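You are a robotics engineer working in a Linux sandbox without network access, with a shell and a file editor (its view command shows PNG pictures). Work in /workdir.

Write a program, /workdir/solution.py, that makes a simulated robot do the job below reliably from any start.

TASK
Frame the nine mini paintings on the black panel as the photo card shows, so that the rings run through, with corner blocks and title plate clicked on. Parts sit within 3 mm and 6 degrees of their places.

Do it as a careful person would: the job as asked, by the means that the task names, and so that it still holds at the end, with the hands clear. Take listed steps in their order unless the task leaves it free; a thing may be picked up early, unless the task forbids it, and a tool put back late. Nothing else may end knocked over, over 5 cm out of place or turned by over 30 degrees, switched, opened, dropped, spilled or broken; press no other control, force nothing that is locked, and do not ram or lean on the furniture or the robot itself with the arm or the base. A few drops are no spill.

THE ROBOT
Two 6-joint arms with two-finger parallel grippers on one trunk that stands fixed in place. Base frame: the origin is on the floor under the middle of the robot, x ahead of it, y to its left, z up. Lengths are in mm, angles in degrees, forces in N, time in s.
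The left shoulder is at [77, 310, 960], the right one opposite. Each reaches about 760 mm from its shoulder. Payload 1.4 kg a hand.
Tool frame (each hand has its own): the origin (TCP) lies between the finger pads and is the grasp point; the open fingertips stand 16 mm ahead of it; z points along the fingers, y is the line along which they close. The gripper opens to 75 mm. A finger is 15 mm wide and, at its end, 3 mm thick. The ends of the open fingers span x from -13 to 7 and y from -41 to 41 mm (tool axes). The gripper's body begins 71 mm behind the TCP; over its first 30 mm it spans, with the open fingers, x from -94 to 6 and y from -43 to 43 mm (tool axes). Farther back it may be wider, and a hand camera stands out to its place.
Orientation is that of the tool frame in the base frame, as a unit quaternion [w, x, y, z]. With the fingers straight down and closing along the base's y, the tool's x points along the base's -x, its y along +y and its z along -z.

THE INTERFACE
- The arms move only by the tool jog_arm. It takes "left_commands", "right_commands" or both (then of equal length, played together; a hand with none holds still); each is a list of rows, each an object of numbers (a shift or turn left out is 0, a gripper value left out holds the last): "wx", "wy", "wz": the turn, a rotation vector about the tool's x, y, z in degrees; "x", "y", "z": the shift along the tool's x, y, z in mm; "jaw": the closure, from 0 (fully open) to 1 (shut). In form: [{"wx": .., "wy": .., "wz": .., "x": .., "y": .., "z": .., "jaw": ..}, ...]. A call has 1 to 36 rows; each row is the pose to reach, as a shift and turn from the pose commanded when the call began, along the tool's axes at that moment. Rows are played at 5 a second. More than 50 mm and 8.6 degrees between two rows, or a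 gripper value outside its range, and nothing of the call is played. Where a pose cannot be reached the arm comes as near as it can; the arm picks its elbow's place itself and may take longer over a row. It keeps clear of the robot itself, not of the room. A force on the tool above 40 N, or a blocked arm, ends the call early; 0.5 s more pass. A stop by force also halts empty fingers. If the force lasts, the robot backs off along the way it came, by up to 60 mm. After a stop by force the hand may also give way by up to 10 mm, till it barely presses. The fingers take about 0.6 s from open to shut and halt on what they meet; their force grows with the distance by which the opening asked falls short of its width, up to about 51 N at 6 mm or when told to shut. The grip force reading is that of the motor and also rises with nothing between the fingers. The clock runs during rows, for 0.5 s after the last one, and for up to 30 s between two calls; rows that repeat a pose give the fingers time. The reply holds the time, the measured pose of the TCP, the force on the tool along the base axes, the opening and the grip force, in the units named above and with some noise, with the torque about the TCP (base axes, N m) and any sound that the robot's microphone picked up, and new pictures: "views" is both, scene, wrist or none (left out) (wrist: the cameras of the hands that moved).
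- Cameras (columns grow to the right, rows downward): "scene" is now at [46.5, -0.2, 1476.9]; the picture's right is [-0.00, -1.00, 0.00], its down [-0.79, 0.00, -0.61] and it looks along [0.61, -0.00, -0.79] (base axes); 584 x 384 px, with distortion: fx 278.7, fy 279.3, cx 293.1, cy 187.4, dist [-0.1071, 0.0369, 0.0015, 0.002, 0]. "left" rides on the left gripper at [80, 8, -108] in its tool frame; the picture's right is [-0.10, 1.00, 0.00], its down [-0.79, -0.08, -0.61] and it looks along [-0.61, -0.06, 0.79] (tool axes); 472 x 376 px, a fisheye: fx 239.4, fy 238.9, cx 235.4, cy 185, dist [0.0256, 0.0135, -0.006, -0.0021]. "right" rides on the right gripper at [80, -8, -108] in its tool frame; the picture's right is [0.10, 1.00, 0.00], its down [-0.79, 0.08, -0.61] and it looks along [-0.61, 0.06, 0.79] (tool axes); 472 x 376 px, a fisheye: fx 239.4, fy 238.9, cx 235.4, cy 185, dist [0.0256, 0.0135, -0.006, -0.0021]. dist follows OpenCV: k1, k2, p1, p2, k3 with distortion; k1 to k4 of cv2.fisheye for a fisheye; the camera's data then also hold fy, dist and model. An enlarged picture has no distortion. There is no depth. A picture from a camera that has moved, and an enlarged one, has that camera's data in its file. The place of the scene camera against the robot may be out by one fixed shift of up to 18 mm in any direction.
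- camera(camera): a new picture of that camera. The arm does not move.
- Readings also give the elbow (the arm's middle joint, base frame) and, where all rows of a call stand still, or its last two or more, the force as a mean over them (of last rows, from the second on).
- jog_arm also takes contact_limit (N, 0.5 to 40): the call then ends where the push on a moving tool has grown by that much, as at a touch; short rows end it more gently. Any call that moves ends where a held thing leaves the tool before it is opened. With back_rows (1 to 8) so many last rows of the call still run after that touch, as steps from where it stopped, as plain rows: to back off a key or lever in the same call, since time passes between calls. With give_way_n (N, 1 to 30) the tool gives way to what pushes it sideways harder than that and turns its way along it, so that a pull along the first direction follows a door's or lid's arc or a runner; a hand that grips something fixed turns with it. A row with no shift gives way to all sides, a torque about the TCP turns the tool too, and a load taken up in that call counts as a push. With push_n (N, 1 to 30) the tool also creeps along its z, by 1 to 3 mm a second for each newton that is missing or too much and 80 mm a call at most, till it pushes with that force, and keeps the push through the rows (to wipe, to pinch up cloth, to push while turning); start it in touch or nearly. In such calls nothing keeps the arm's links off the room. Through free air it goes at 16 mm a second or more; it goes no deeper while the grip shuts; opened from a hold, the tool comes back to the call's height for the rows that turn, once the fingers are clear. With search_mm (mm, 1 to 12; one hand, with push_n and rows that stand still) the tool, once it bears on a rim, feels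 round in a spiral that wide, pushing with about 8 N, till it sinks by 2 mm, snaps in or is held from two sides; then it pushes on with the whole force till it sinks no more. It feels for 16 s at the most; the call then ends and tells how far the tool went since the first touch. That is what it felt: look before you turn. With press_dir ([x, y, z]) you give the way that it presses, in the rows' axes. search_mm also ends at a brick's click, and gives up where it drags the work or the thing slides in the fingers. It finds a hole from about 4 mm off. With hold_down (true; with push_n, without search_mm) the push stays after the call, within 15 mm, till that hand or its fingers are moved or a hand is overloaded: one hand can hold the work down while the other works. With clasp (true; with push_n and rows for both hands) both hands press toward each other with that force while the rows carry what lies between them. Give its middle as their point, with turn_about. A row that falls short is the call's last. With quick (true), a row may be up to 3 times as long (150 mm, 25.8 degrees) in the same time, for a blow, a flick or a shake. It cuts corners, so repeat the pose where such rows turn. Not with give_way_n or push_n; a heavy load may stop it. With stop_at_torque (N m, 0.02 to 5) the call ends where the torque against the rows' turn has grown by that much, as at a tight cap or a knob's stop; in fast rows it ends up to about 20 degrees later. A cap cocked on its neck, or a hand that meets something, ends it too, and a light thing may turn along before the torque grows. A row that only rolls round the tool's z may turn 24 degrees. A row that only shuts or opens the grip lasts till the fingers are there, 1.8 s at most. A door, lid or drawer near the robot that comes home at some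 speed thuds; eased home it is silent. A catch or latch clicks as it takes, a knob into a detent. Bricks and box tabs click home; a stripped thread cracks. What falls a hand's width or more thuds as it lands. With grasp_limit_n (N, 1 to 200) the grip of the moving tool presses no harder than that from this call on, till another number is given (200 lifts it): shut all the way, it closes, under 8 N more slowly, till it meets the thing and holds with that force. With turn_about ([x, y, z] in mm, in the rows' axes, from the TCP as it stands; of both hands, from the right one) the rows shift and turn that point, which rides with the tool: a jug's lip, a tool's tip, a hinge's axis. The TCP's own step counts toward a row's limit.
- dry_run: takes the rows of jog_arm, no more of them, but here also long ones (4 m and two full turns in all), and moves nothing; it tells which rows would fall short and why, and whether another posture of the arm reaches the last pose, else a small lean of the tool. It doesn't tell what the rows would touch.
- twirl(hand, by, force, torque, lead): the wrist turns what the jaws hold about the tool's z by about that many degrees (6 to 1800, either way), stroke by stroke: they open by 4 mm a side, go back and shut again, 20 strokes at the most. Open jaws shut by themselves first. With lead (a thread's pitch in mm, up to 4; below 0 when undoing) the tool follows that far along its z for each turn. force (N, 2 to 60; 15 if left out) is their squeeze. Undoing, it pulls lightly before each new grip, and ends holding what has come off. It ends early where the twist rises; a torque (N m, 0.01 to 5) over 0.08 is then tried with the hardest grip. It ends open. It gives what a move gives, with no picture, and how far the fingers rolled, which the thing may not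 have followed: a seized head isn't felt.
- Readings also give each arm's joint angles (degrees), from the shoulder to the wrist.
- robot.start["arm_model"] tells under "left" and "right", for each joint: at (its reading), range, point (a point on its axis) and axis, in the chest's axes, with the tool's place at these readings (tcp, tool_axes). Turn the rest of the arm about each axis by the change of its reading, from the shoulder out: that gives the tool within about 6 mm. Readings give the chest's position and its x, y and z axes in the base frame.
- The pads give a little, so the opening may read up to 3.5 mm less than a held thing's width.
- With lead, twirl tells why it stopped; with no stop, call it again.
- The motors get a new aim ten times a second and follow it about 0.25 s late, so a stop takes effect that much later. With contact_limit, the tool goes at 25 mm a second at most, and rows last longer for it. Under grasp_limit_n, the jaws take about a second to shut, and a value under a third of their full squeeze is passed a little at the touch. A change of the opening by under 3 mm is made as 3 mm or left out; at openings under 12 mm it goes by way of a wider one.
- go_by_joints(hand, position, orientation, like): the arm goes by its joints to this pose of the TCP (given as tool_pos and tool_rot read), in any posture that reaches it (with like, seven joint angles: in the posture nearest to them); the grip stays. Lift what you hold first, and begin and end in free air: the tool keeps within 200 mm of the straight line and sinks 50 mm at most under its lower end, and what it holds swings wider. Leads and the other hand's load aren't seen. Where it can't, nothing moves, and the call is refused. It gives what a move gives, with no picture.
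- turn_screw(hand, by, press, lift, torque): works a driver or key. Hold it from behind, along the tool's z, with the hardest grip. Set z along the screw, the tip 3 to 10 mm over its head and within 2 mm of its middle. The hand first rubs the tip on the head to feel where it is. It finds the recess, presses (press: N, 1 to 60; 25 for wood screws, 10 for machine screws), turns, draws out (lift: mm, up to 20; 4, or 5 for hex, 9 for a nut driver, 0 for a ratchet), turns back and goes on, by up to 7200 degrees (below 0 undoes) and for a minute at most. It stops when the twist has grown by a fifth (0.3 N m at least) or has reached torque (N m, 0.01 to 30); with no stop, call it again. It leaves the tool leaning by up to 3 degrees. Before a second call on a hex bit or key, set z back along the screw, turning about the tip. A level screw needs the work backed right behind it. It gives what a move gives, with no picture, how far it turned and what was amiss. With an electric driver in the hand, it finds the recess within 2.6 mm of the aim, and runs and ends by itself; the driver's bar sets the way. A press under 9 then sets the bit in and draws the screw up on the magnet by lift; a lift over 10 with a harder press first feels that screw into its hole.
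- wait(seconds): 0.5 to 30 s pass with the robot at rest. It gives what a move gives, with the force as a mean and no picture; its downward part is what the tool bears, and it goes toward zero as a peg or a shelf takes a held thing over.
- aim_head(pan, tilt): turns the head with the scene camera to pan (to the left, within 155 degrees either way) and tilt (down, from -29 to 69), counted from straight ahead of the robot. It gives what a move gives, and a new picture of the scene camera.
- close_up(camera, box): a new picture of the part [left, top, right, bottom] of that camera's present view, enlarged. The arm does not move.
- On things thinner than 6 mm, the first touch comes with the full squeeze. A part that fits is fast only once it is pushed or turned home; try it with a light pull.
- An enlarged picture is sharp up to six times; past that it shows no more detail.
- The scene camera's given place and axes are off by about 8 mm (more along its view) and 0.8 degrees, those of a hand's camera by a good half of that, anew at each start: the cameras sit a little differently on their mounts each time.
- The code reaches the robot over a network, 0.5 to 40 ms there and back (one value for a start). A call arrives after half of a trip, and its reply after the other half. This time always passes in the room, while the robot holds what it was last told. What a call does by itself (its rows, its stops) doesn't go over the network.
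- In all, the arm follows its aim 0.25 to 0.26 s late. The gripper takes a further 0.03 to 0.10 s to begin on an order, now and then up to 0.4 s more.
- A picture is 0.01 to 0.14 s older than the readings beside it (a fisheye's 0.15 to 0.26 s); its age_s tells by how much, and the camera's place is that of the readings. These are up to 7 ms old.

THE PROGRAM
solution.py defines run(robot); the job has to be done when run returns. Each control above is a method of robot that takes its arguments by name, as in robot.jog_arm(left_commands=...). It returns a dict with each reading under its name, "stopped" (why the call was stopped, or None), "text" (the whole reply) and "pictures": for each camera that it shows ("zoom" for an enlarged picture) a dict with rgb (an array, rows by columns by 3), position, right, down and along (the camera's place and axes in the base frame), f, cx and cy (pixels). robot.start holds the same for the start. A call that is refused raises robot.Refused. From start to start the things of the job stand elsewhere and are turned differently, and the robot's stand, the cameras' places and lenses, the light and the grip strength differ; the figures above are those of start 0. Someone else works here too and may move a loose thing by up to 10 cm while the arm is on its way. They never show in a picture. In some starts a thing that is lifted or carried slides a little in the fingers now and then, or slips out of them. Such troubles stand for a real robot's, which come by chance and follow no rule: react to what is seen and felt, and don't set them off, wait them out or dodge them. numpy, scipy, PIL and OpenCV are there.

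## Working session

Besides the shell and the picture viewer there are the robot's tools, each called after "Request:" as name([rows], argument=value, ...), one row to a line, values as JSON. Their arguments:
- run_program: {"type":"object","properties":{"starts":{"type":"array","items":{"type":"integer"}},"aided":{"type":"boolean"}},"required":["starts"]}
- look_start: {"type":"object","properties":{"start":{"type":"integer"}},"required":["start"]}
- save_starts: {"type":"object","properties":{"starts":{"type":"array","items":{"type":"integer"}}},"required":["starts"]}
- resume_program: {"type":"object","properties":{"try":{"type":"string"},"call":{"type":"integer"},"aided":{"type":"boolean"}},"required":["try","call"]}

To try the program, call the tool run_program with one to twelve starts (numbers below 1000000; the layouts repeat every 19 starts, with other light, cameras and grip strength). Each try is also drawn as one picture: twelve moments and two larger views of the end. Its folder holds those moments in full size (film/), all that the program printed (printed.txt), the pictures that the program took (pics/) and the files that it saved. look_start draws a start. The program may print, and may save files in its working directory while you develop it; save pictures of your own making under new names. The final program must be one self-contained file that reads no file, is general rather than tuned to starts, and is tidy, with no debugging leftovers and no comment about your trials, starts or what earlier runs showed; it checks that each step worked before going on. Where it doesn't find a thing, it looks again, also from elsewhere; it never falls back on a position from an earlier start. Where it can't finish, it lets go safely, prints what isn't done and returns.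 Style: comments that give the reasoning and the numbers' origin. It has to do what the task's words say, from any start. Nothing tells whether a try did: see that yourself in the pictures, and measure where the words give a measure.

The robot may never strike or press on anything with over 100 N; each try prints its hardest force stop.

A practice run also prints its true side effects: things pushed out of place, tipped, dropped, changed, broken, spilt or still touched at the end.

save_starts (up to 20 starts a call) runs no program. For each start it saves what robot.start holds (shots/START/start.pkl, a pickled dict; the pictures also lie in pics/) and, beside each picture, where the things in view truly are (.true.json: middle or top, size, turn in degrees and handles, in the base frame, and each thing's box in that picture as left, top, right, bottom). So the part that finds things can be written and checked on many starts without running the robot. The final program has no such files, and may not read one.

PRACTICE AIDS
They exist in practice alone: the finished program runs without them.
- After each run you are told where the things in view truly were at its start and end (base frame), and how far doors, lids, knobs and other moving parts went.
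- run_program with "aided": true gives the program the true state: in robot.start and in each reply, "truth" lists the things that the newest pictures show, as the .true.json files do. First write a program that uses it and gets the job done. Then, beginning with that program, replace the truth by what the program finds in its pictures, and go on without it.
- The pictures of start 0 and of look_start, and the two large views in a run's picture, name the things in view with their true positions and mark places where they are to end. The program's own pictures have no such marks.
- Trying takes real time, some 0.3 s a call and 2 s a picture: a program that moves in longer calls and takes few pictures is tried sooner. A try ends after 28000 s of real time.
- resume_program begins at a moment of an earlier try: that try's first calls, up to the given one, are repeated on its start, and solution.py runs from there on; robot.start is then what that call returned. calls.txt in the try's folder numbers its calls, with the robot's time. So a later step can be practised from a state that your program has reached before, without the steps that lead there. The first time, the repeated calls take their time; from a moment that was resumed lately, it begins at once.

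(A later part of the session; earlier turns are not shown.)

```bash
cd /workdir; cat src/40_card.py src/45_bench.py
```

```text
# ----------------------------------------------------------------------------
# Colours, and the photo card.
# ----------------------------------------------------------------------------

def tints(colours, grey):
    """Redness, yellowness and lightness against a grey, as logarithms, so that shade tells little."""
    red, green, blue = np.moveaxis(np.log((np.maximum(colours, 0) + 10) / (np.asarray(grey) + 10)), -1, 0)
    return red - green, green - blue, (red + green + blue) / 3


def ramp(values, low, high):
    return np.clip((values - low) / (high - low), 0, 1)


def standardised(values):
    return unit((values - values.mean()).ravel())


class Card:
    """The photo card: a drawing of the finished panel, in the panel's own proportions."""

    DRAWING = np.array([[-128.0, 128, 0], [128, 128, 0], [128, -160, 0], [-128, -160, 0]])
    FOOT = np.array([0, -176.0, 0])  # the white margin below the drawing is 16 wide

    def __init__(self, view, frame):
        # `frame` lays the drawing at full size on the lines of sight through it.
        self.frame, self.eye = frame, view.camera[:3, 3]
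        self.white = np.median(view.flat(frame @ shift(y=136), 200, 6, 3), axis=(0, 1))
        self.cells = [self.hues(view.flat(frame @ shift(*seat[:2, 3]), 44, 44, 4), self.white)
                      for seat in PAINTING.seats]
        self.title = None

    @classmethod
    def find(cls, view):
        """The dark quadrilateral that has nine coloured cells with black between them, or None."""
        grey = np.log(cv2.GaussianBlur(view.image, (0, 0), 0.7).mean(axis=2) + 10)
        lens = np.array([[view.f, 0, view.centre[0]], [0, view.f, view.centre[1]], [0, 0, 1]])
        ticks = np.abs((np.arange(-94, 96, 4) + PITCH / 2) % PITCH - PITCH / 2) < 25
        pattern = standardised(np.outer(ticks, ticks).astype(float))
        best, found = 0.6, None
        for level in np.linspace(*np.percentile(grey, (1, 80)), 14):
            for contour in cv2.findContours(np.uint8(grey < level), cv2.RETR_LIST, cv2.CHAIN_APPROX_SIMPLE)[0]:
                corners = cv2.approxPolyDP(cv2.convexHull(contour), 4, True)[:, 0].astype(float)
                if len(corners) != 4 or cv2.contourArea(contour) < (0.12 * view.f) ** 2:
                    continue
                corners = corners[np.argsort(np.arctan2(*(corners - corners.mean(axis=0)).T[::-1]))]
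                _, vector, place = cv2.solvePnP(cls.DRAWING, corners, lens, None, flags=cv2.SOLVEPNP_SQPNP)
                frame = view.camera @ pose(cv2.Rodrigues(vector)[0], place[:, 0])
                likeness = pattern @ standardised(np.log(view.flat(frame, 192, 192, 4).max(axis=2) + 10))
                if likeness > best:
                    best, found = likeness, frame
        return None if found is None else cls(view, found)

    def obstacle(self, level):
        """The card and the room behind it, where its stand is. Its foot is on the table."""
        foot = transform(self.frame, self.FOOT)
        scale = (self.eye[2] - level) / (self.eye[2] - foot[2])
        size = 320 * scale
        frame = pose(self.frame[:3, :3], self.eye + scale * (foot - self.eye))
        return Shape(block(size + 8, size + 8, -40, 4, (0, size / 2))), frame

    @staticmethod
    def hues(colours, grey):
        """Hue as a direction, which glare leaves alone; white and grey are the third axis."""
        red, yellow, _ = tints(colours, grey)
        return unit(np.dstack([red, yellow, np.full_like(red, 0.25)]))

    def likeness(self, view, frame, grey):
        """How like a painting's face is to each cell, for each quarter turn of its frame."""
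        face = self.hues(view.flat(frame @ shift(z=PAINTING.size[2]), 44, 44, 4), grey)
        return np.array([[(cell * np.rot90(face, -k)).sum(axis=2).mean() for k in range(4)] for cell in self.cells])
# ----------------------------------------------------------------------------
# The table and what is on it, as the head's camera shows them.
# ----------------------------------------------------------------------------

def stitched(tiles):
    """One picture from enlarged parts of the same view."""
    f = float(np.median([tile['f'] for tile in tiles]))
    spans = [(np.array([(0, 0), tile['rgb'].shape[1::-1]]) - (tile['cx'], tile['cy'])) / tile['f'] for tile in tiles]
    low, high = np.min(spans, axis=0)[0], np.max(spans, axis=0)[1]
    flat = np.dstack(np.meshgrid(*(np.arange(a, b, 1 / f) for a, b in zip(low, high))))
    image, depth = np.zeros((*flat.shape[:2], 3), np.uint8), np.full(flat.shape[:2], -np.inf)
    for tile in tiles:
        pixels = np.float32(flat * tile['f'] + (tile['cx'], tile['cy']))
        inner = np.minimum(pixels, np.array(tile['rgb'].shape[1::-1]) - 1 - pixels).min(axis=2)
        part = cv2.remap(tile['rgb'], pixels, None, cv2.INTER_CUBIC, borderMode=cv2.BORDER_REPLICATE)
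        image[inner > depth], depth = part[inner > depth], np.maximum(depth, inner)
    return dict(tiles[0], rgb=image, f=f, fy=f, cx=-low[0] * f, cy=-low[1] * f)


def table_grid(level, step):
    """Level points over all that the arms can reach."""
    x, y = np.meshgrid(np.arange(120, 920, step), np.arange(-860, 860, step), indexing='ij')
    return np.dstack([x, y, np.full(x.shape, level)]).astype(float)


def patches(view, evidence, level, size, count, margin=0.0):
    """Level rectangles that hold more of the evidence than the bands beside them: (middle, yaw)."""
    step = float(np.clip(min(size) / 10, 2.5, 5))
    grid = table_grid(level, step)
    pixels = view.project(grid)
    top = sample(cv2.GaussianBlur(np.float32(evidence), (0, 0), 0.4 * step), pixels)[..., 0]
    rows, columns = (2 * round(side / step / 2) + 1 for side in size)
    down, across = (round((side / 2 + margin) / step + 2) for side in size)
    span = math.ceil(math.hypot(*top.shape))
    best, yaws = np.zeros(top.shape, np.float32), np.zeros(top.shape)
    for yaw in np.arange(0, 90 if size[0] == size[1] else 180, 3 if max(size) > 150 else 10):
        warp = cv2.getRotationMatrix2D((top.shape[1] / 2, top.shape[0] / 2), -float(yaw), 1)
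        warp[:, 2] += (span - np.array(top.shape[::-1])) / 2
        turned = cv2.warpAffine(top, warp, (span, span))
        ends, sides = cv2.blur(turned, (columns, 3)), cv2.blur(turned, (3, rows))
        beside = (np.maximum(np.roll(ends, down, 0), np.roll(ends, -down, 0)) * size[1]
                  + np.maximum(np.roll(sides, across, 1), np.roll(sides, -across, 1)) * size[0]) / sum(size)
        response = cv2.warpAffine(cv2.blur(turned, (columns, rows)) - 0.8 * beside, warp, top.shape[::-1],
                                  flags=cv2.WARP_INVERSE_MAP | cv2.INTER_LINEAR)
        yaws[response > best], best = yaw, np.maximum(best, response)
    best[~view.inside(pixels)] = 0
    found = []
    while len(found) < count and best.max() > 0.04:
        peak = np.unravel_index(best.argmax(), best.shape)
        found.append((grid[peak], yaws[peak]))
        local = (grid - grid[peak]) @ rotation((0, 0, yaws[peak]))
        best[(np.abs(local[..., :2]) < np.array(size) / 2 + min(size) / 3).all(axis=2)] = 0
    return found


class Survey:
    """A view of the whole table, with each pixel's evidence for each kind of thing.

    The limits lie between the tints of the materials: redness and yellowness are
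    about 0.2 and 0.4 for the boards, 0.3 and 0.55 for the rails, 0.3 and 0.2 for
    the corner blocks, and 0.2 and 0.85 for the brass.
    """

    def __init__(self, view, level):
        self.view = view
        smooth = cv2.GaussianBlur(view.image, (0, 0), 0.8)
        colours = sample(smooth, view.project(table_grid(level, 8)[25:85, 45:170])).reshape(-1, 3)
        red, yellow, light = tints(colours, 100)
        # The table's grey fills most of the view; the rest is warmer or darker.
        plain = (red + yellow < np.median(red + yellow)) & (light > np.percentile(light, 30))
        self.grey = np.median(colours[plain], axis=0)
        red, yellow, light = tints(smooth, self.grey)
        dark = ramp(light, -0.3, -0.6)
        paint = np.max([ramp(-red, 0.06, 0.2), ramp(-yellow, 0.06, 0.2), ramp(red, 0.5, 0.65) * (1 - dark),
                        ramp(yellow - 3 * red, 0.3, 0.6), ramp(red - 2 * yellow, 0.2, 0.35) * (1 - dark)], axis=0)
        self.dark = dark
        self.wood = ramp(red + yellow, 0.15, 0.4) * (1 - dark)
        self.evidence = {
            PAINTING: paint,
            PLATE: ramp(yellow - red, 0.3, 0.55) * ramp(red, -0.1, 0) * (1 - dark),
            CORNER: dark * ramp(red, 0.08, 0.18) * ramp(yellow - red, 0.2, 0.1),
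            RAIL: ramp(red + yellow, 0.1, 1.1) * ramp(yellow - red, -0.05, 0.1) * (1 - paint)}

    def share(self, kind, frame):
        """The mean evidence within a part's outline."""
        covered = self.view.outline(kind.shape, frame)
        return float(self.evidence[kind][covered].mean()) if covered.any() else 0.0

    def search(self, shape, frames, reach, count):
        """The best of these poses, each slid over the level by up to `reach` (x, y) to meet edges."""
        found = []
        for frame in frames:
            edges = Edges(self.view, shape, frame, (), spacing=4.0)
            if len(edges.points) < 8:
                continue
            some = slice(None, None, 1 + len(edges.points) // 90)
            ticks = [np.arange(-r, r + 1, 2.0) for r in reach]
            yaw = heading(frame[:3, 0])
            moves = np.array(list(itertools.product(*ticks, [0]))) @ rotation((0, 0, yaw)).T
            pixels = self.view.project(edges.points[some] + moves[:, None])
            scores = edge_scores(self.view, pixels, edges.normals[some], edges.weights[some], 1.2)
            found.append((scores.max(), shift(*moves[scores.argmax()]) @ frame))
        return [frame for _, frame in sorted(found, key=lambda item: -item[0])[:count]]


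def levelled(frame):
    return pose(rotation(turn_onto(frame[:3, 2], Z_AXIS)) @ frame[:3, :3], frame[:3, 3])


def find_panel(survey, shape, level, doubt):
    """The panel's fit, when its face is within `doubt` of that level."""
    eye, fits = survey.view.camera[:3, 3], []
    tilt = 2.0 if doubt else 0.2
    for middle, yaw in patches(survey.view, survey.dark, level, (256, 288), 3):
        places = [middle + (middle - eye) * rise / (middle[2] - eye[2]) for rise in np.arange(-doubt, doubt + 1, 15)]
        frames = [shift(*place) @ turn(z=yaw + extra) @ shift(y=16) for place in places for extra in range(0, 360, 90)]
        fits += [refine(shape, frame, [survey.view], [20, 20, 1 + doubt, tilt, tilt, 5])
                 for frame in survey.search(shape, frames, (30, 30), 3)]
        if max((fit.support for fit in fits), default=0) > 0.7:
            break
    return max(fits, key=lambda fit: fit.support, default=Fit(None))


def find_edge(survey, level, panel):
    """The table's near edge, as a frame whose x points onto the table."""
    best = (-1, None)
    for yaw in np.arange(-12, 12.1, 0.5):
        frame = shift(*panel[:2, 3], level) @ turn(z=yaw)
        x, y = np.meshgrid(np.arange(-120, -480, -1.0), np.arange(-400, 401, 10.0), indexing='ij')
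        points = transform(frame, np.dstack([x, y, 0 * x]))
        light = np.log(sample(survey.view.image, survey.view.project(points))[..., 2] + 10)
        # In blue the grey top is much lighter than its wooden rim and the floor.
        drop = np.percentile(light[:-3] - light[3:], 30, axis=1)
        if drop.max() > best[0]:
            best = (drop.max(), frame @ shift(x[np.argmax(drop > 0.7 * drop.max()), 0]))
    return best[1]


class Terrain:
    """A map, in cells of 1 mm, of how high the things stand. Each solid counts as flat-topped."""

    CORNER, SIZE = np.array([60, -900]), (960, 1800)

    def __init__(self, things, level):
        self.maps = {0: np.full(self.SIZE, level, np.float32)}
        hulls = [transform(frame, solid.hull()) for shape, frame in things for solid in shape.solids]
        for hull in sorted(hulls, key=lambda points: points[:, 2].max()):
            outline = cv2.convexHull(np.int32(np.round((hull[:, :2] - self.CORNER)[:, ::-1] * 8)))
            cv2.fillConvexPoly(self.maps[0], outline, float(hull[:, 2].max()), shift=3)

    def at(self, points, margin=0):
        """The greatest height within `margin` of each point; below zero, the least."""
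        if margin not in self.maps:
            size = 2 * abs(margin) + 1
            kernel = cv2.getStructuringElement(cv2.MORPH_ELLIPSE if size < 12 else cv2.MORPH_RECT, (size, size))
            self.maps[margin] = (cv2.dilate if margin > 0 else cv2.erode)(self.maps[0], kernel)
        cells = np.clip(np.round(points[..., :2] - self.CORNER).astype(int), 0, np.array(self.SIZE) - 1)
        return self.maps[margin][cells[..., 0], cells[..., 1]]

    def gap(self, points, margin=0):
        """How far the lowest of the points is above the things."""
        return (points[..., 2] - self.at(points, margin)).min(axis=-1)

    def rest(self, kind, frame, margin=0):
        """The pose in which a part comes to lie here: its middle as low as can be."""
        for _ in range(3):
            points, middle = transform(frame, kind.skin), transform(frame, kind.middle)
            heights = self.at(points, margin)
            if np.ptp(heights) < 0.5:
                break
            arms = np.column_stack([np.ones(len(points)), points[:, :2] - middle[:2]])
            rise, along_x, along_y = linprog([1, 0, 0], -arms, points[:, 2] - heights,
                                             bounds=[(None, None), *[(-0.2, 0.2)] * 2]).x
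            frame = shift(z=rise) @ turn_about(np.degrees([along_y, -along_x, 0]), middle) @ frame
        return shift(z=-self.gap(transform(frame, kind.skin), margin)) @ frame


class Bench:
    """The table, the things that stay on it, and the parts."""

    def __init__(self, survey, panel, card):
        self.panel, self.card, self.grey = panel, card, survey.grey
        self.level = panel[2, 3] - PANEL_THICKNESS
        self.edge = find_edge(survey, self.level, panel)
        self.stand = card.obstacle(self.level)
        self.boards, self.parts = [], []
        self.find_boards(survey)
        sides = np.vstack([transform(frame, shape.corners) for shape, frame in self.fixtures()])[:, 1]
        self.span = [sides.min(), sides.max()]

    def find_boards(self, survey):
        fits = []
        for middle, yaw in patches(survey.view, survey.wood * self.on_table(survey), self.level + 9, (260, 300), 4):
            frames = [shift(*middle[:2], self.level) @ turn(z=yaw + extra) for extra in (-3, 0, 3)]
            fits += [refine(BOARD, frame, [survey.view], [10, 10, 1, 0.1, 0.1, 5])
                     for frame in survey.search(BOARD, frames, (24, 24), 1)]
        self.boards = [shift(*fit.pose[:2, 3], self.level) @ turn(z=heading(fit.pose[:3, 0]))
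                       for fit in sorted(fits, key=lambda fit: -fit.support)[:2] if fit.support > 0.45]

    def on_table(self, survey):
        """The pixels in which a part may show: not the floor, and not the card."""
        view = survey.view
        floor = Shape(block(600, 3000, 0, 1, (-302, 0)))
        return ~view.outline(floor, self.edge) & ~view.outline(*self.stand)

    def fixtures(self):
        return [(PANEL, self.panel), self.stand] + [(BOARD, frame) for frame in self.boards]

    def things(self, *left_out):
        return self.fixtures() + [(part.shape, part.pose) for part in self.parts if part not in left_out]

    def terrain(self, *left_out):
        return Terrain(self.things(*left_out), self.level)

    def within(self, points, margin):
        """Which points are sure to be on the table: its sides lie beyond all that has been seen on it."""
        return (transform(inverse(self.edge), points)[..., 0] > margin) \
            & (points[..., 1] > self.span[0]) & (points[..., 1] < self.span[1])

    def on_panel(self, part):
        return PANEL.solids[0].distance(transform(inverse(self.panel), part.middle()[None]) * (1, 1, 0))[0] < 1

    def loose(self):
        return [part for part in self.parts if part.seat is None]

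    def open_seats(self, part):
        """The seats that a part may take now. A corner block's cap covers the ends of two rails."""
        def taken(kind):
            return {other.seat for other in self.parts if other.kind is kind}
        seats = [part.cell] if part.kind is PAINTING else range(len(part.kind.seats))
        return [seat for seat in seats if seat not in taken(part.kind)
                and (part.kind is not CORNER or {seat, (seat - 1) % 4} <= taken(RAIL))]

    def assembly(self, *left_out):
        """The panel with what sits on it. The parts have some play, so their edges count less."""
        solids = [solid.moved(part.kind.seats[part.seat], 0.4) for part in self.parts
                  if part.seat is not None and part not in left_out for solid in part.shape.solids]
        return Shape(*PANEL.solids, *solids)

    def move_panel(self, frame):
        for part in self.parts:
            if self.on_panel(part):
                part.pose = frame @ inverse(self.panel) @ part.pose
        self.panel = frame

    def station(self):
        """Where the panel is to lie for the work, and the room that it sweeps on the way there.

        The hands reach all seats upright once the middle pad is 400 mm ahead of the
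        robot. The panel's rim may jut 10 mm over the table's edge; no seat does then.
        """
        corners = transform(self.panel, PANEL.solids[0].hull()[:4])
        inward, sideways, _ = self.edge[:3, :3].T
        pull = min(((corners - self.edge[:3, 3]) @ inward).min() + 10, self.panel[0, 3] - 400)
        ground = Terrain([(BOARD, frame) for frame in self.boards], self.level)
        rim = transform(self.panel, Shape(PANEL.solids[0]).skin(10))
        while pull > 20:
            for aside in sorted(range(-40, 41, 5), key=abs):
                move = aside * sideways - pull * inward
                if ground.at(rim + move, 8).max() < self.level + 1:
                    outline = cv2.convexHull(np.float32(np.vstack([corners, corners + move])[:, :2]))[:, 0]
                    rings = [np.column_stack([outline, np.full(len(outline), self.level + z)]) for z in (0, 40)]
                    return shift(*move) @ self.panel, Shape(Solid(rings, rounding=5))
            pull -= 10
        return None, None

    @staticmethod
    def lyings_near(survey, ground, kind, middle, yaw):
        """Poses of a part in a patch, for each way in which it can lie there."""
        eye, frames = survey.view.camera[:3, 3], []
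        for lying in kind.lyings:
            if kind is RAIL:
                yaws = yaw + np.array([-1.5, 0, 1.5])
            elif kind is PLATE:
                yaws = yaw + np.arange(-10, 11, 5)
            else:
                yaws = np.arange(0, 90 if abs(lying[2, 2]) > 0.9 else 360, 10)
            for extra in yaws:
                frame = turn(z=extra) @ lying @ shift(*-kind.middle)
                height = ground.at(middle) - transform(frame, kind.skin)[:, 2].min()
                place = eye + (middle - eye) * (height - eye[2]) / (middle[2] - eye[2])
                frames.append(shift(*place) @ frame)
        return frames

    def fit_part(self, survey, ground, kind, frames):
        """The best fit of a part from these rough poses, and a score for it."""
        reach = {RAIL: (36, 14), PAINTING: (20, 20)}.get(kind, (10, 10))
        fits, tried, others = [], [], self.things()
        for frame in survey.search(kind.shape, frames, reach, 4):
            sight = unit(transform(frame, kind.middle) - survey.view.camera[:3, 3])
            for margin in (-4, 4):
                guess = ground.rest(kind, frame, margin)
                rise = (transform(guess, kind.middle) - transform(frame, kind.middle))[2]
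                guess = shift(*sight[:2] * rise / sight[2]) @ guess
                if any(d < 1.5 and a < 2 for d, a in (apart(guess, other) for other in tried)):
                    continue
                tried.append(guess)
                tilt = 0.4 if apart(guess, frame)[1] < 0.5 else 3.0
                fit = refine(kind.shape, guess, [survey.view], [5, 5, tilt, tilt, tilt, 8], others,
                             reaches=(5, 3, 3), pivot=transform(guess, kind.middle))
                fits.append((self.score(survey, kind, fit), fit))
        return max(fits, key=lambda item: item[0], default=(0, None))

    def score(self, survey, kind, fit):
        if kind is PAINTING:
            return fit.support * ramp(self.card.likeness(survey.view, fit.pose, survey.grey).max(), 0.5, 0.9)
        return fit.support * ramp(survey.share(kind, fit.pose), 0.1, 0.45)

    def find_parts(self, survey):
        """Looks for the parts that are missing from the list."""
        for kind in KINDS:
            missing = len(kind.seats) - sum(part.kind is kind for part in self.parts)
            if not missing:
                continue
            free = self.on_table(survey)
            for part in self.parts:
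                free &= ~survey.view.outline(part.shape, part.pose)
            size, margin = {RAIL: ((195, 24), 6), CORNER: ((38, 38), 8), PLATE: ((80, 22), 2)}.get(kind, ((54, 54), 2))
            level, ground = self.level + 5 + kind.middle[2], self.terrain()
            found = [self.fit_part(survey, ground, kind, self.lyings_near(survey, ground, kind, middle, yaw))
                     for middle, yaw in patches(survey.view, survey.evidence[kind] * free, level, size, missing + 4, margin)]
            self.found = getattr(self, 'found', {}); self.found[kind] = found
            for score, fit in sorted(found, key=lambda item: -item[0]):
                if missing and score > 0.3:
                    part = Part(kind, fit.pose)
                    if all(other.shape.distance(transform(inverse(other.pose), part.middle()[None]))[0] > 6
                           for other in self.parts):
                        self.parts.append(part)
                        self.span = [min(self.span[0], fit.pose[1, 3]), max(self.span[1], fit.pose[1, 3])]
                        missing -= 1
        self.name_paintings(survey)

    def review(self, survey):
        """Follows the panel, keeps the parts that are still where they were, and looks for the others."""
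        assembly = self.assembly()
        fits = [refine(assembly, frame, [survey.view], [10, 10, 0.5, 0.1, 0.1, 3])
                for frame in survey.search(assembly, [self.panel @ turn(z=yaw) for yaw in (-4, -2, 0, 2, 4)], (16, 16), 2)]
        fit = max(fits, key=lambda fit: fit.support, default=Fit(None))
        if fit.support < 0.55:
            fit = find_panel(survey, assembly, self.panel[2, 3], 0)
        if fit.support > 0.45:
            self.move_panel(shift(*fit.pose[:2, 3], self.panel[2, 3]) @ turn(z=heading(fit.pose[:3, 0])))
        for part in self.loose():
            fit = refine(part.shape, part.pose, [survey.view], [4, 4, 0.5, 0.5, 0.5, 5], self.things(part), (5, 3, 3))
            if self.score(survey, part.kind, fit) > 0.55:
                part.pose = fit.pose
            else:
                self.parts.remove(part)
        self.find_parts(survey)

    def name_paintings(self, survey):
        """Gives each new painting its cell of the card, and turns its frame the way the card has it."""
        new = [part for part in self.parts if part.kind is PAINTING and part.cell is None]
        cells = sorted(set(range(len(CELLS))) - {part.cell for part in self.parts})
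        if new:
            likeness = np.array([self.card.likeness(survey.view, part.pose, survey.grey)[cells] for part in new])
            self.lk = likeness
            for index, choice in zip(*linear_sum_assignment(likeness.max(axis=2), maximize=True)):
                new[index].cell = cells[choice]
                new[index].pose = new[index].pose @ turn(z=90 * likeness[index, choice].argmax())
```

```bash
cd /workdir; cat src/50_plan.py src/55_head.py
```

```text
# ----------------------------------------------------------------------------
# Planning: which hand takes a part how, and where it has to be set down on
# the way. Costs are in rough units of risk; a fresh grip costs REGRIP.
# ----------------------------------------------------------------------------

REGRIP = 4.0
HOVER = 40.0            # a hand has to reach this far above each grip, too
LEANS = np.arange(-40, 56, 5)
CORNER_DROP = 6.5       # a corner block is let go this high, before the fingertips meet the rails


class Grasp:
    """A tool pose in a thing's frame. A lean above zero lowers the camera."""

    def __init__(self, frame, width, lean, cost=0.0, fit_to_seat=True):
        self.frame, self.width, self.lean, self.cost, self.fit_to_seat = frame, width, lean, cost, fit_to_seat


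def pinch(height, depth, floor, lean):
    """The tool with its tips `depth` past a point on the z axis, but no lower than `floor`."""
    sin, cos = abs(math.sin(math.radians(lean))), math.cos(math.radians(lean))
    half = (FINGER_FRONT - FINGER[-1][1]) / 2
    if cos > 0.3:
        depth = min(depth, (height - floor - half * sin) / cos)
    return shift(z=height) @ turn(y=180 - lean) @ shift(half - FINGER_FRONT, 0, depth - FINGER_TIP)


def all_grasps():
    """Grips across the middle for exact work, and off the middle for things at the end of the reach."""
    grasps = {kind: [] for kind in KINDS}
    for lean in LEANS:
        for yaw, (offset, floor, cost) in itertools.product((0, 90, 180, 270), ((0, 4, 0), (0, 9, 2), (-16, 4, 2))):
            frame = turn(z=yaw) @ shift(offset) @ pinch(9.5, 7, floor, lean)
            grasps[PAINTING].append(Grasp(frame, 50, lean, cost, offset == 0))
        for yaw, offset in itertools.product((0, 180), (0, -26, 26)):
            frame = turn(z=yaw) @ shift(offset) @ pinch(6, 5, 2, lean)
            grasps[PLATE].append(Grasp(frame, 22, lean, abs(offset) / 12, offset == 0))
        # 25 mm off the middle of a rail, its near end comes into the camera's view.
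        for yaw, offset in itertools.product((0, 180), (-80, -55, -25, 15, 55, 80)):
            frame = turn(z=yaw) @ shift(offset) @ pinch(19, 6, 10, lean)
            cost = abs(offset + 25) / 50 + (offset / 60) ** 2
            grasps[RAIL].append(Grasp(frame, 20, lean, cost))
            if abs(lean) <= 30 and lean % 10 == 0:  # for a rail on its side, or upside down
                along = turn(z=yaw) @ shift(offset)
                sideways = shift(z=13) @ turn(x=-90) @ along @ pinch(6, 4, 0.5, lean)
                grasps[RAIL] += [Grasp(sideways, 26, lean, cost, False),
                                 Grasp(turn(x=180) @ along @ pinch(-4, 5, -10, lean), 20, lean, cost, False)]
    for lean, yaw in itertools.product(range(-175, 181, 5), (0, 90, 180, 270)):
        if lean % 10 == 0 or abs(lean) < 60:
            grasps[CORNER].append(Grasp(turn(z=yaw) @ pinch(30.75, 9, 0, lean), 34, lean, 0, lean >= -45))
        if 30 <= lean < 60:
            grasps[CORNER].append(Grasp(turn(z=yaw) @ shift(-10) @ pinch(30.75, 9, 0, lean), 34, lean, 1.5, False))
    return grasps


GRASPS = all_grasps()


@functools.lru_cache(maxsize=None)
def hand_points(opening):
    """The fingers' ends, whose place is well known, and the rest of the hand."""
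    points = gripper_points(opening)
    return points[points[:, 2] > -30], points[points[:, 2] <= -30]


def clear_of(terrain, tools, opening, margin):
    """Whether the hand can come down to these poses. Its body needs more room than its tips."""
    tips, body = (transform(tools, points) for points in hand_points(round(opening)))
    return (terrain.gap(tips, margin) > 0) & (terrain.gap(body, 3 + 3 * margin) > 4 * margin)


def crowding(terrain, tools, width):
    """Nothing where 8 mm are free beside each finger, too much where there are not even 3."""
    return np.where(clear_of(terrain, tools, width + 6, 1), 1.2 * ~clear_of(terrain, tools, width + 16, 3), np.inf)


def strain(arm, tools):
    """The cost of these poses for an arm: near its limits it cannot correct its aim."""
    read = shift(*-arm.errors[10:13]) @ tools
    room = np.minimum(Posture(arm.base, read).room, Posture(arm.base, shift(z=HOVER) @ read).room + 2)
    lean = np.degrees(np.arccos(np.clip(-tools[..., 2, 2], -1, 1)))
    return np.where(room < 3, np.inf, np.maximum(14 - room, 0) ** 2 / 40 + (lean / 30) ** 2)


def grasp_costs(arms, terrain, frame, grasps):
    """The cost of each grasp on a thing at this pose, one row for each arm."""
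    tools = frame @ np.array([grasp.frame for grasp in grasps])
    costs = np.array([strain(arm, tools) for arm in arms])
    widths = np.array([grasp.width for grasp in grasps])
    for width in set(widths):
        some = np.flatnonzero((widths == width) & (costs < np.inf).any(axis=0))
        costs[:, some] += crowding(terrain, tools[some], width)
    return costs


class Step:
    """One pick and put. The goal is given in the panel's frame if it is a seat."""

    def __init__(self, cost, part, arm=None, grasp=None, goal=None, seat=None, rest=None):
        self.cost, self.part, self.arm, self.grasp = cost, part, arm, grasp
        self.goal, self.seat, self.rest = goal, seat, rest


class Spots:
    """Level places with room around them, and the ways to set one part down there."""

    def __init__(self, arms, bench, part, kept_free):
        kind, self.arms, self.grasps = part.kind, arms, GRASPS[part.kind]
        self.terrain, taken = bench.terrain(part), Terrain(bench.things(part) + kept_free, bench.level)
        places = table_grid(0, 35).reshape(-1, 3)
        places = places[bench.within(places, 45) & (places[:, 0] < 640)]
        self.held, self.rest = [], []
        for (held, rest), yaw in itertools.product(kind.drops, range(0, 360, 30)):
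            room = 0 if np.allclose(held, rest) else 2.5  # for the finger under a part that is to tip over
            held, rest = (self.grounded(kind, turn(z=yaw) @ frame) for frame in (held, rest))
            points = places[:, None] + transform(held, kind.skin[::3])
            level = taken.at(points, -6).min(axis=1)
            fine = ((taken.at(points, 9).max(axis=1) < level + 0.5) & (level < bench.level + BOARD_THICKNESS + 0.5)
                    & bench.within(points, 12).all(axis=1))
            for (x, y, _), z in zip(places[fine], level[fine]):
                self.held.append(shift(x, y, z + room) @ held)
                self.rest.append(shift(x, y, z) @ rest)
        self.put, self.take = (self.rough_costs(frames) for frames in (self.held, self.rest))
        self.checked = set()

    @staticmethod
    def grounded(kind, frame):
        frame = frame @ shift(*-kind.middle)
        return shift(z=-transform(frame, kind.skin)[:, 2].min()) @ frame

    def rough_costs(self, frames):
        """Costs by place, arm and grasp, with only the table top in the way."""
        grips = np.array([grasp.frame for grasp in self.grasps])
        bodies = np.array([transform(grasp.frame, hand_points(grasp.width + 6)[1]) for grasp in self.grasps])
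        costs = np.full((len(frames), len(self.arms), len(grips)), np.inf, np.float32)
        for tilt, indices in itertools.groupby(range(len(frames)), lambda index: tuple(frames[index][2, :3].round(3))):
            some, able = np.array(list(indices)), np.flatnonzero((bodies @ tilt).min(axis=1) > -20)
            for chunk in np.array_split(some, 1 + len(some) // 400):
                tools = np.array([frames[index] for index in chunk])[:, None] @ grips[able]
                for row, arm in enumerate(self.arms):
                    costs[chunk[:, None], row, able] = strain(arm, tools)
        return costs

    def check(self, index):
        """Puts the true costs of a place in for its rough ones. Tells whether that was done before."""
        if index in self.checked:
            return True
        self.checked.add(index)
        self.put[index], self.take[index] = (grasp_costs(self.arms, self.terrain, frames[index], self.grasps)
                                             for frames in (self.held, self.rest))
        return False

    def route(self, first, last, stops):
        """The cheapest way with this many stops: its cost, and its first arm, grasp and place.

        `first` and `last` hold the costs of taking the part and of seating it, by arm and
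        grasp. Without `last` the way ends at its last stop.
        """
        own = np.array([grasp.cost for grasp in self.grasps], np.float32)
        while self.held:
            ahead, choices = last, []
            for _ in range(stops):
                takes = self.take + own + (0 if ahead is None else np.float32(ahead))
                takes = takes.reshape(len(takes), -1)
                onward = self.put + takes.min(axis=1)[:, None, None] + REGRIP
                ahead = onward.min(axis=0)
                choices.append((onward.argmin(axis=0), takes.argmin(axis=1)))
            total = first + ahead
            grip, places = total.argmin(), []
            if total.min() == np.inf:
                break
            for place_for, grip_for in reversed(choices):
                places.append(place_for.flat[grip])
                grip = grip_for[places[-1]]
            if all([self.check(place) for place in places]):
                return (total.min(), *np.unravel_index(total.argmin(), total.shape), places[0])
        return np.inf, 0, 0, None


class Planner:
    """The next step for the bench as it stands."""

    def __init__(self, bench, arms, kept_free=()):
        self.bench, self.arms, self.kept_free = bench, arms, list(kept_free)
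        self.seatings = {}
        # Seats are judged with the frame finished, so that the order of the work blocks none.
        beside = [(part.shape, part.pose) for part in bench.parts if not bench.on_panel(part)]
        seated = [(kind.shape, bench.panel @ seat) for kind in KINDS for seat in kind.seats]
        self.finished = Terrain(bench.fixtures() + beside + seated, bench.level)

    def takings(self, part):
        grasps = GRASPS[part.kind]
        costs = grasp_costs(self.arms, self.bench.terrain(part), part.pose, grasps) + [grasp.cost for grasp in grasps]
        for arm, frame in part.failures:  # what has failed is not the first choice again
            near = [apart(frame, part.pose @ grasp.frame)[1] < 12 for grasp in grasps]
            costs[self.arms.index(arm)] += 1.5 * np.array(near)
        return costs

    def seating(self, kind, seat):
        """The ways in which a part fits this seat: (costs by arm and grasp, seat, pose)."""
        if (kind, seat) not in self.seatings:
            grasps, lift = GRASPS[kind], shift(z=CORNER_DROP if kind is CORNER else 0)
            # The lower the camera, the flatter it sees the seat.
            extra = [(grasp.lean / (20 if grasp.lean > 0 else 35)) ** 2 if grasp.fit_to_seat and grasp.lean <= 35
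                     else np.inf for grasp in grasps]
            frames = [kind.seats[seat] @ turn(z=yaw) for yaw in range(0, 360, kind.same)]
            self.seatings[kind, seat] = [
                (grasp_costs(self.arms, self.finished, lift @ self.bench.panel @ frame, grasps) + extra, seat, frame)
                for frame in frames]
        return self.seatings[kind, seat]

    def endings(self, part):
        return [way for seat in self.bench.open_seats(part) for way in self.seating(part.kind, seat)]

    def direct(self, part):
        """The best way to bring a part to a seat with one grip."""
        first, best = self.takings(part), Step(np.inf, part)
        for last, seat, frame in self.endings(part):
            total = first + last
            if total.min() < best.cost:
                arm, grasp = np.unravel_index(total.argmin(), total.shape)
                best = Step(total.min(), part, self.arms[arm], GRASPS[part.kind][grasp], frame, seat)
        return best

    def staged(self, part, aside=False):
        """The first step of the best way by places on the table: to a seat, or only aside."""
        first, best = self.takings(part), Step(np.inf, part)
        last = None if aside else np.min([costs for costs, _, _ in self.endings(part)], axis=0)
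        if first.min() < np.inf and (aside or last.min() < np.inf):
            spots = Spots(self.arms, self.bench, part, self.kept_free)
            for stops in (1,) if aside else (1, 2, 3):
                if first.min() + stops * REGRIP < best.cost:
                    cost, arm, grasp, place = spots.route(first, last, stops)
                    if cost < best.cost:
                        best = Step(cost, part, self.arms[arm], GRASPS[part.kind][grasp],
                                    spots.held[place], rest=spots.rest[place])
        return best

    def next_step(self, parts, aside=False):
        """The cheapest step for one of these parts, or None. The easy ones go first and make room."""
        for step in sorted(map(self.direct, parts), key=lambda step: step.cost):
            if step.cost > REGRIP + 1:
                step = min(step, self.staged(step.part, aside), key=lambda step: step.cost)
            if step.cost < np.inf:
                return step
        return None
# ----------------------------------------------------------------------------
# The head. All places are kept in the frame of its camera, levelled on the panel.
# ----------------------------------------------------------------------------

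class Head:
    TILT = 54           # the table's whole depth is then in view, and so is the card
    TABLE_LEVEL = 750   # a first guess at the panel's face, good to 45 mm

    def __init__(self, robot):
        self.robot, self.pan, self.correction = robot, None, np.eye(4)

    def aim(self, pan):
        if pan != self.pan:
            self.pan, self.picture = pan, self.robot.aim_head(pan=pan, tilt=self.TILT)['pictures']['scene']

    def view(self, picture):
        return View(picture, given_pose(picture) @ self.correction)

    def enlarged(self, points, border=0):
        view = self.view(self.picture)
        box = box_around(view.project(points), border, view, least=40)
        return self.robot.close_up(camera='scene', box=box)['pictures']['zoom']

    def survey(self, level, pan=0):
        """The table in six enlarged tiles, which show three times as much detail as the plain picture."""
        self.aim(pan)
        camera = self.view(self.picture).camera
        tiles = [self.enlarged(transform(camera, 500 * (rectangle(0.72, 0.46, 1, (x, y)))))
                 for y in (-0.1, 0.32) for x in (-0.66, 0, 0.66)]
        return Survey(self.view(stitched(tiles)), level)

    def read_card(self):
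        """The card, found in the plain picture and read from an enlarged one; or None."""
        picture = self.robot.camera(camera='scene')['pictures']['scene']
        lens = np.array([[picture['f'], 0, picture['cx']], [0, picture['f'], picture['cy']], [0, 0, 1]])
        straight = cv2.undistort(picture['rgb'], lens, np.array(picture['dist']))
        rough = Card.find(self.view(dict(picture, rgb=straight, model=None)))
        return rough and (Card.find(self.view(self.enlarged(transform(rough.frame, Card.DRAWING), 10))) or rough)

    def first_look(self):
        """The bench with its parts. If the panel or the card is not seen ahead, the head turns."""
        for pan in (0, 20, -20):
            survey = self.survey(self.TABLE_LEVEL, pan)
            fit = find_panel(survey, PANEL, self.TABLE_LEVEL, 45)
            if fit.support < 0.5:
                continue
            camera = survey.view.camera
            righting = turn_about(turn_onto(fit.pose[:3, 2], Z_AXIS), camera[:3, 3])
            self.correction = self.correction @ inverse(camera) @ righting @ camera
            survey.view.camera = righting @ camera
            card = self.read_card()
            if card:
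                bench = Bench(survey, righting @ fit.pose, card)
                bench.find_parts(survey)
                return bench
        return None
```

```bash
cd /workdir; cat src/60_hands.py src/70_job.py
```

```text
# ----------------------------------------------------------------------------
# The work of one hand. It looks before and after each step.
# ----------------------------------------------------------------------------

CRUISE = 64.0   # over the table: 17 mm above the tallest thing, and no hard fall for a part that slips


class Trouble(Exception):
    """A step has not worked. The table is looked over and the work is planned anew."""


def upright(position, yaw=0.0):
    """The tool with its fingers down and its camera facing along `yaw`."""
    return shift(*position) @ turn(z=yaw) @ turn(y=180)


class Hand:
    # How far a thing may be from where it was last seen: three shifts, three turns.
    PANEL_DOUBT = np.array([0.7, 0.7, 0.05, 0.02, 0.02, 0.2])
    PART_DOUBT = np.array([3.0, 3.0, 0.5, 0.3, 0.3, 3.0])
    LEANING_DOUBT = np.array([3.0, 3.0, 2.5, 4.0, 4.0, 3.0])

    def __init__(self, robot, name):
        self.arm, self.side = Arm(robot, name), 1 if name == 'left' else -1
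        self.bench, self.parked = None, False

    # Getting about.

    def travel(self, tool, opening=None):
        arm, self.parked = self.arm, False
        points = arm.points(max(arm.opening, opening or 0))
        rows = arm.route(tool, points, self.bench.level + CRUISE if self.bench else 0)
        if self.bench:
            card, frame = self.bench.stand
            for retreat in (60, 120, 200):
                swept = transform(inverse(frame) @ shift(*arm.errors[10:13]) @ np.array(rows), points)
                gaps = card.distance(swept.reshape(-1, 3), 60.0).reshape(len(rows), -1).min(axis=1)
                if gaps.min() > min(25, gaps[0] - 3, gaps[-1] - 3):
                    break
                rows = arm.route(tool, points, self.bench.level + CRUISE, retreat)
        arm.command = arm.reading.copy()
        self.check(arm.jog(rows, opening))

    def move(self, tool, **options):
        self.check(self.arm.move(tool, **options))

    def check(self, went_through):
        if not went_through:
            raise Trouble(self.arm.reply['stopped'])

    def park(self):
        """Beside the trunk, where the hand hides nothing from the head and is out of the other's way."""
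        if not self.parked:
            self.travel(upright(self.arm.base + (70, 260 * self.side, 0), 75 * self.side))
            self.parked = True

    def above(self, tool, gap, opening=None):
        """The pose raised till the hand and its load are `gap` above all that is near them."""
        points = np.vstack([self.arm.points(opening), self.arm.points(0)])
        lack = gap - self.bench.terrain(self.arm.load).gap(transform(tool, points), round(gap * 0.8))
        return shift(z=max(lack, 0)) @ tool

    def lower(self, tool, limit=8):
        """Goes down gently. Tells by how much it falls short. Friction can feign a touch, so it tries again."""
        for _ in range(3):
            before = self.arm.tool()
            arrived = self.arm.move(tool, step=5, contact_limit=limit)
            short = self.arm.tool()[2, 3] - tool[2, 3]
            if arrived or short < 2 or apart(before, self.arm.tool())[0] < 1:
                break
        return short

    # Looking.

    def locate(self, view, shape, frames, doubt, others):
        """Where a thing is, of which `frames` are the likely poses; None if it is not there.

        What differs from the expected is shared out between the thing's pose and the
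        arm's errors, so that the hand is then right against the thing.
        """
        tool = self.arm.tool()
        tcp, lever = tool[:3, 3], np.eye(6)
        lever[:3, 3:] = np.radians(np.cross(np.eye(3), tcp - frames[0][:3, 3])).T
        own = lever @ np.diag(doubt ** 2) @ lever.T
        spread = np.sqrt(self.arm.spread() ** 2 + np.diag(own))
        distance = length(frames[0][:3, 3] - view.camera[:3, 3])
        angle = min(math.degrees(3 * spread[:3].max() / distance) + spread[3:5].max(), 12)
        best = (0.0, None, None)
        for wide in (False, True):
            for frame in frames:
                guesses = [frame]
                if wide:
                    guesses = slide_guesses(shape, frame, view, others, angle, rolls=np.array([-1.3, 0, 1.3]) * spread[5],
                                            scales=1 + np.array([-1.5, 0, 1.5]) * spread[2] / distance)
                for guess in guesses:
                    fit = refine(shape, guess, [view], 3 * spread, others, pivot=tcp, prior=frame)
                    seen = frame @ inverse(fit.pose) @ tool
                    score = fit.support - 0.004 * ((twist_between(tool, seen) / spread) ** 2).sum()
                    best = max(best, (score, fit, frame), key=lambda item: item[0])
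            if best[0] > 0.68:
                break
        score, fit, frame = best
        if score < 0.42:
            return None
        twist = -own @ self.arm.learn(frame @ inverse(fit.pose) @ tool, fit.covariance + own)
        return shift(*twist[:3]) @ turn_about(twist[3:], tcp) @ frame

    def picture_of(self, points, border=12):
        return self.arm.close_up(transform(inverse(self.arm.tool()), points), border)

    def find_part(self, part):
        bench = self.bench
        view = self.arm.view(self.picture_of(transform(part.pose, part.shape.corners), 30))
        ground = bench.terrain(part)
        frames = [ground.rest(part.kind, part.pose, margin) for margin in (-3, 3)]
        leaning = max(apart(*frames)) > 0.1 or np.ptp(ground.at(transform(part.pose, part.kind.skin))) > 0.5
        frames = [part.pose, *frames] if leaning else frames[:1]
        found = self.locate(view, part.shape, frames, self.LEANING_DOUBT if leaning else self.PART_DOUBT,
                            bench.things(part))
        if found is None:
            raise Trouble(f'the {part} is not where it was')
        part.pose = found
        return view

    def find_panel(self, picture, *left_out, doubt=PANEL_DOUBT):
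        bench = self.bench
        others = [(part.shape, part.pose) for part in bench.parts
                  if part is not self.arm.load and (part.seat is None or part in left_out)]
        found = self.locate(self.arm.view(picture, load=True), bench.assembly(*left_out), [bench.panel], doubt,
                            others + bench.fixtures()[1:])
        if found is None:
            raise Trouble('the panel is not where it was')
        bench.move_panel(found)

    def find_load(self, picture):
        """How the part sits in the fingers. They hold its sides; along them it may have slid or swung."""
        arm, part = self.arm, self.arm.load
        view = View(picture, arm.mount, arm.screens())
        pivot = np.array([0, 0, FINGER_TIP - 6])
        fit = refine(part.shape, arm.hold, [view], [1.5, 0.4, 1.5, 0.3, 1.5, 0.3], reaches=(6, 3, 3), pivot=pivot)
        if fit.support < 0.7:
            guesses = [guess for swing in (-10, -5, 0, 5, 10) for guess in slide_guesses(
                part.shape, turn_about((0, swing, 0), pivot) @ arm.hold, view, (), 4, 1, scales=(0.96, 1, 1.04))]
            others = [refine(part.shape, guess, [view], [8, 0.4, 8, 0.3, 10, 0.3], pivot=pivot, prior=arm.hold)
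                      for guess in guesses]
            other = max(others, key=lambda fit: fit.support)
            fit = other if other.support > fit.support + 0.1 else fit
        if fit.support < 0.3:
            raise Trouble(f'the {part} is not seen in the fingers')
        arm.hold = fit.pose

    def get_bearings(self):
        """Finds the camera's place on the hand, and the arm's errors from two views of the panel."""
        arm, middle = self.arm, self.bench.panel[:3, 3]
        fits = []
        for yaw in (20, 45, 0):  # facing outward, the black fingers are seen against something light
            self.travel(upright((370, arm.base[1] + 30 * self.side, self.bench.level + 160), yaw * self.side), FULL_OPENING)
            fits.append(arm.find_fingers())
            if fits[-1].support > 0.8:
                break
        arm.mount = inverse(max(fits, key=lambda fit: fit.support).pose) @ arm.mount
        for bearing, height in ((55, 135), (5, 100)):
            yaw = heading(middle - arm.base) - self.side * (bearing - 35)
            place = middle + rotation((0, 0, yaw)) @ (-150, 0, height)
            place -= unit((place - arm.base) * (1, 1, 0)) * max(0, length((place - arm.base)[:2]) - 440)
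            self.travel(upright(place, heading(middle - place)))
            self.find_panel(self.picture_of(transform(self.bench.panel, PANEL.solids[0].corners), 25))

    # Taking and putting.

    def approach(self, place, opening, look):
        """Brings the open fingers down to the pose that place() gives, looking on the way."""
        self.travel(self.above(place(), 18, opening), opening)
        look()
        for _ in range(4):
            self.move(self.above(place(), 5, opening))
            look()
            miss = twist_between(self.arm.tool(), place())
            if length(miss[:2]) < 1.6 and length(miss[3:]) < 2:
                break
        if self.lower(place()) > 3:
            self.arm.move(shift(z=25) @ self.arm.tool())
            raise Trouble('the fingers came down on something')

    def widest(self, terrain, tool, width):
        return min(width + next((spare for spare in (24, 18, 13, 9) if clear_of(terrain, tool, width + spare, 3)), 7),
                   FULL_OPENING)

    def shut(self, width, squeeze):
        """The pads give, so the opening may read up to 3.5 mm under the width."""
        self.arm.grip(0, 3, grasp_limit_n=squeeze)
        if not -4 < self.arm.opening - width < 2.5:
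            self.release()
            raise Trouble('the fingers did not close on the part')

    def pick(self, part, grasp):
        arm = self.arm
        opening = self.widest(self.bench.terrain(part), part.pose @ grasp.frame, grasp.width)
        self.approach(lambda: part.pose @ grasp.frame, opening, lambda: self.find_part(part))
        self.shut(grasp.width, part.kind.squeeze)
        # The closing fingers square the part to themselves and centre it.
        hold = inverse(arm.tool()) @ part.pose
        hold = turn_about(turn_onto(hold[:3, :3] @ grasp.frame[:3, 1], Y_AXIS), Z_AXIS * FINGER_TIP) @ hold
        arm.load, arm.hold = part, shift(y=-transform(hold, grasp.frame[:3, 3])[1]) @ hold
        part.seat = None
        self.move(self.above(arm.tool(), 18), step=12)
        self.find_load(arm.close_up(transform(arm.hold, part.shape.corners), 20))

    def release(self, away=Z_AXIS):
        """Opens by 3 mm a side, which is clear of the neighbours, and draws the fingers off."""
        arm = self.arm
        if arm.load:
            arm.load.pose, arm.load = arm.tool() @ arm.hold, None
        arm.grip(min(arm.opening + 7, FULL_OPENING), 3)
        arm.move(shift(*22 * away) @ arm.tool(), step=8)

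    def set_down(self, goal, rest):
        arm, part = self.arm, self.arm.load
        tipping = apart(goal, rest)[1] > 1
        self.travel(self.above(goal @ inverse(arm.hold), 12))
        self.find_load(arm.close_up(transform(arm.hold, part.shape.corners), 20))
        if self.lower(shift(z=-2) @ goal @ inverse(arm.hold)) > 8:
            raise Trouble('something lies where the part was to go')
        self.release(-arm.tool()[:3, 2] if tipping else Z_AXIS)
        part.pose = rest

    def look_at_seat(self, goal):
        """The held part's pose against its seat, from one picture of both."""
        arm, kind = self.arm, self.arm.load.kind
        around = transform(self.bench.panel @ goal, rectangle(kind.size[0] + 70, kind.size[1] + 70, 0))
        picture = self.picture_of(np.vstack([around, transform(arm.tool() @ arm.hold, kind.shape.corners)]))
        self.find_load(picture)
        self.find_panel(picture)
        return inverse(self.bench.panel @ goal) @ arm.tool() @ arm.hold

    def seat(self, seat, goal):
        arm, part, kind = self.arm, self.arm.load, self.arm.load.kind
        # A corner block has only half a millimetre between the rails' ends: it comes in from outside.
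        outward = np.sign(goal[:3, 3]) * (kind is CORNER)
        final = CORNER_DROP if kind is CORNER else -1.0

        def aim(height, aside=0.5):
            return self.bench.panel @ shift(*(aside * outward + height * Z_AXIS)) @ goal @ inverse(arm.hold)

        self.travel(self.above(aim(0, 4), 18))
        self.look_at_seat(goal)
        for _ in range(4):
            if kind is CORNER:
                self.move(aim(kind.entry + 4, 4), step=12)
                self.look_at_seat(goal)
            for _ in range(7):
                self.move(aim(kind.entry + 3), step=12)
                self.look_at_seat(goal)
                wanted = aim(kind.entry + 3) @ arm.hold
                miss = transform(arm.tool() @ arm.hold, ENTRIES[kind]) - transform(wanted, ENTRIES[kind])
                if np.linalg.norm(miss[:, :2], axis=1).max() < 0.8 and np.ptp(miss[:, 2]) < 1.5:
                    break
            self.lower(aim(final))
            height = transform(self.look_at_seat(goal), ENTRIES[kind])[:, 2].max()
            if height < kind.entry - 2.5:
                break
            self.move(shift(z=5) @ arm.tool())
        else:
            raise Trouble(f'the {part} does not go onto its seat')
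        grip = inverse(arm.hold)
        self.release()
        part.seat, part.pose = seat, self.bench.panel @ goal
        if kind.clicks:
            self.press(part, grip)
        self.inspect(part, goal)

    def press(self, part, grip):
        """Presses a part home with the shut fingertips on the middle of its top."""
        arm = self.arm
        tool = part.pose @ grip
        tips = transform(tool, ((FINGER_FRONT + FINGER[-1][1]) / 2, 0, FINGER_TIP))
        tool = shift(*transform(part.pose, 2 * part.kind.middle) - tips) @ tool
        self.move(shift(z=14) @ tool)
        arm.grip(0, 2, grasp_limit_n=40)
        self.inspect(part, inverse(self.bench.panel) @ part.pose)
        self.move(shift(z=7) @ tool)
        arm.grip(None, 8, push_n=26, press_dir=[float(value) for value in -arm.command[2, :3]])
        arm.move(shift(z=25) @ tool, opening=FULL_OPENING / 2)

    def inspect(self, part, goal):
        """How far a part is off its seat."""
        kind, seat = part.kind, self.bench.panel @ goal
        picture = self.picture_of(transform(seat, np.vstack([rectangle(kind.size[0] + 70, kind.size[1] + 70, 0),
                                                             kind.shape.corners])))
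        self.find_panel(picture, part)
        seat = self.bench.panel @ goal
        fits = [refine(kind.shape, shift(z=height) @ seat, [self.arm.view(picture)], [1, 1, 5, 2, 2, 2],
                       self.bench.things(part), reaches=(5, 3, 3), prior=seat) for height in (0, 3, 6)]
        fit = max(fits, key=lambda fit: fit.support)
        return twist_between(seat, fit.pose), fit.support

    def slide_panel(self, station, frame, grasp):
        """Draws the panel along by a pad or a painting at `frame`."""
        arm, bench = self.arm, self.bench

        def look(**doubt):
            self.find_panel(self.picture_of(transform(bench.panel @ frame, rectangle(150, 150, 0))), **doubt)

        self.approach(lambda: bench.panel @ frame @ grasp.frame, grasp.width + 12, look)
        self.shut(grasp.width, 40)
        hold = inverse(arm.tool()) @ bench.panel
        try:
            self.move(station @ inverse(hold), step=5)
            arm.grip(None, 5)
        finally:
            moved = arm.tool() @ hold
            bench.move_panel(shift(*moved[:2, 3], bench.panel[2, 3]) @ turn(z=heading(moved[:3, 0])))
            self.release()


# The points of a part that have to meet the pegs or the boss.
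ENTRIES = {PAINTING: rectangle(33, 33, 0), RAIL: np.outer((-RAIL_PEGS, RAIL_PEGS), X_AXIS),
           CORNER: rectangle(20, 20, 0), PLATE: np.outer((-PLATE_PEGS, PLATE_PEGS), X_AXIS)}
# ----------------------------------------------------------------------------
# The job.
# ----------------------------------------------------------------------------

class Job:
    def __init__(self, robot):
        self.head, self.hands = Head(robot), [Hand(robot, name) for name in ('left', 'right')]
        self.arms = [hand.arm for hand in self.hands]
        self.bench = None

    def hand_of(self, arm):
        """That arm's hand, with the other out of its way."""
        for hand in self.hands:
            if hand.arm is not arm:
                hand.park()
        return self.hands[self.arms.index(arm)]

    def park(self):
        for hand in self.hands:
            hand.park()

    def look_over(self):
        self.park()
        self.bench.review(self.head.survey(self.bench.level))

    def carry_out(self, step):
        hand = self.hand_of(step.arm)
        hand.pick(step.part, step.grasp)
        if step.seat is None:
            hand.set_down(step.goal, step.rest)
        else:
            hand.seat(step.seat, step.goal)

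    def slide_panel(self, station):
        """By the pad nearest to a line through the panel's middle, so that it does not swing."""
        bench, terrain = self.bench, self.bench.terrain()
        way, best = unit((station - bench.panel)[:3, 3]), (np.inf,)
        for cell, seat in enumerate(PAINTING.seats):
            if any(part.cell == cell and part.seat is not None for part in bench.parts):
                grasps = [grasp for grasp in GRASPS[PAINTING] if grasp.cost == 0]
            else:
                grasps = [Grasp(turn(z=yaw) @ pinch(-3, 4, -6.5, lean), 41.4, lean) for yaw in range(0, 360, 90)
                          for lean in LEANS]
            lever = transform(bench.panel, seat[:3, 3] + (0, 16, 0)) - bench.panel[:3, 3]
            costs = (grasp_costs(self.arms, terrain, bench.panel @ seat, grasps)
                     + [strain(arm, station @ seat @ np.array([grasp.frame for grasp in grasps])) for arm in self.arms]
                     + abs(np.cross(lever, way)[2]) / 15 - (lever @ way) / 100)
            arm, index = np.unravel_index(costs.argmin(), costs.shape)
            best = min(best, (costs.min(), self.arms[arm], seat, grasps[index]), key=lambda item: item[0])
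        if best[0] == np.inf:
            raise Trouble('no hand reaches the panel')
        self.hand_of(best[1]).slide_panel(station, *best[2:])
        self.look_over()

    def advance(self):
        bench = self.bench
        station, sweep = bench.station()
        if station is not None:
            in_the_way = [part for part in bench.loose() if not bench.on_panel(part)
                          and sweep.distance(transform(part.pose, part.kind.skin)).min() < 2]
            if not in_the_way:
                self.slide_panel(station)
                return True
            step = Planner(bench, self.arms, [(sweep, np.eye(4))]).next_step(in_the_way, aside=True)
        else:
            step = Planner(bench, self.arms).next_step([part for part in bench.loose() if bench.open_seats(part)])
        if step is None:
            return False
        self.carry_out(step)
        return True

    def work(self):
        self.park()
        self.bench = self.head.first_look()
        for hand in self.hands:
            hand.bench = self.bench
        for arm in self.arms:
            self.hand_of(arm).get_bearings()
        troubles = 0
        while self.bench.loose() and troubles < 4:
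            try:
                if not self.advance():
                    break
            except Trouble as trouble:
                print(f'Looking again: {trouble}.')
                troubles += 1
                if any(arm.load for arm in self.arms):
                    break
                self.look_over()
        self.park()


def run(robot):
    Job(robot).work()
```

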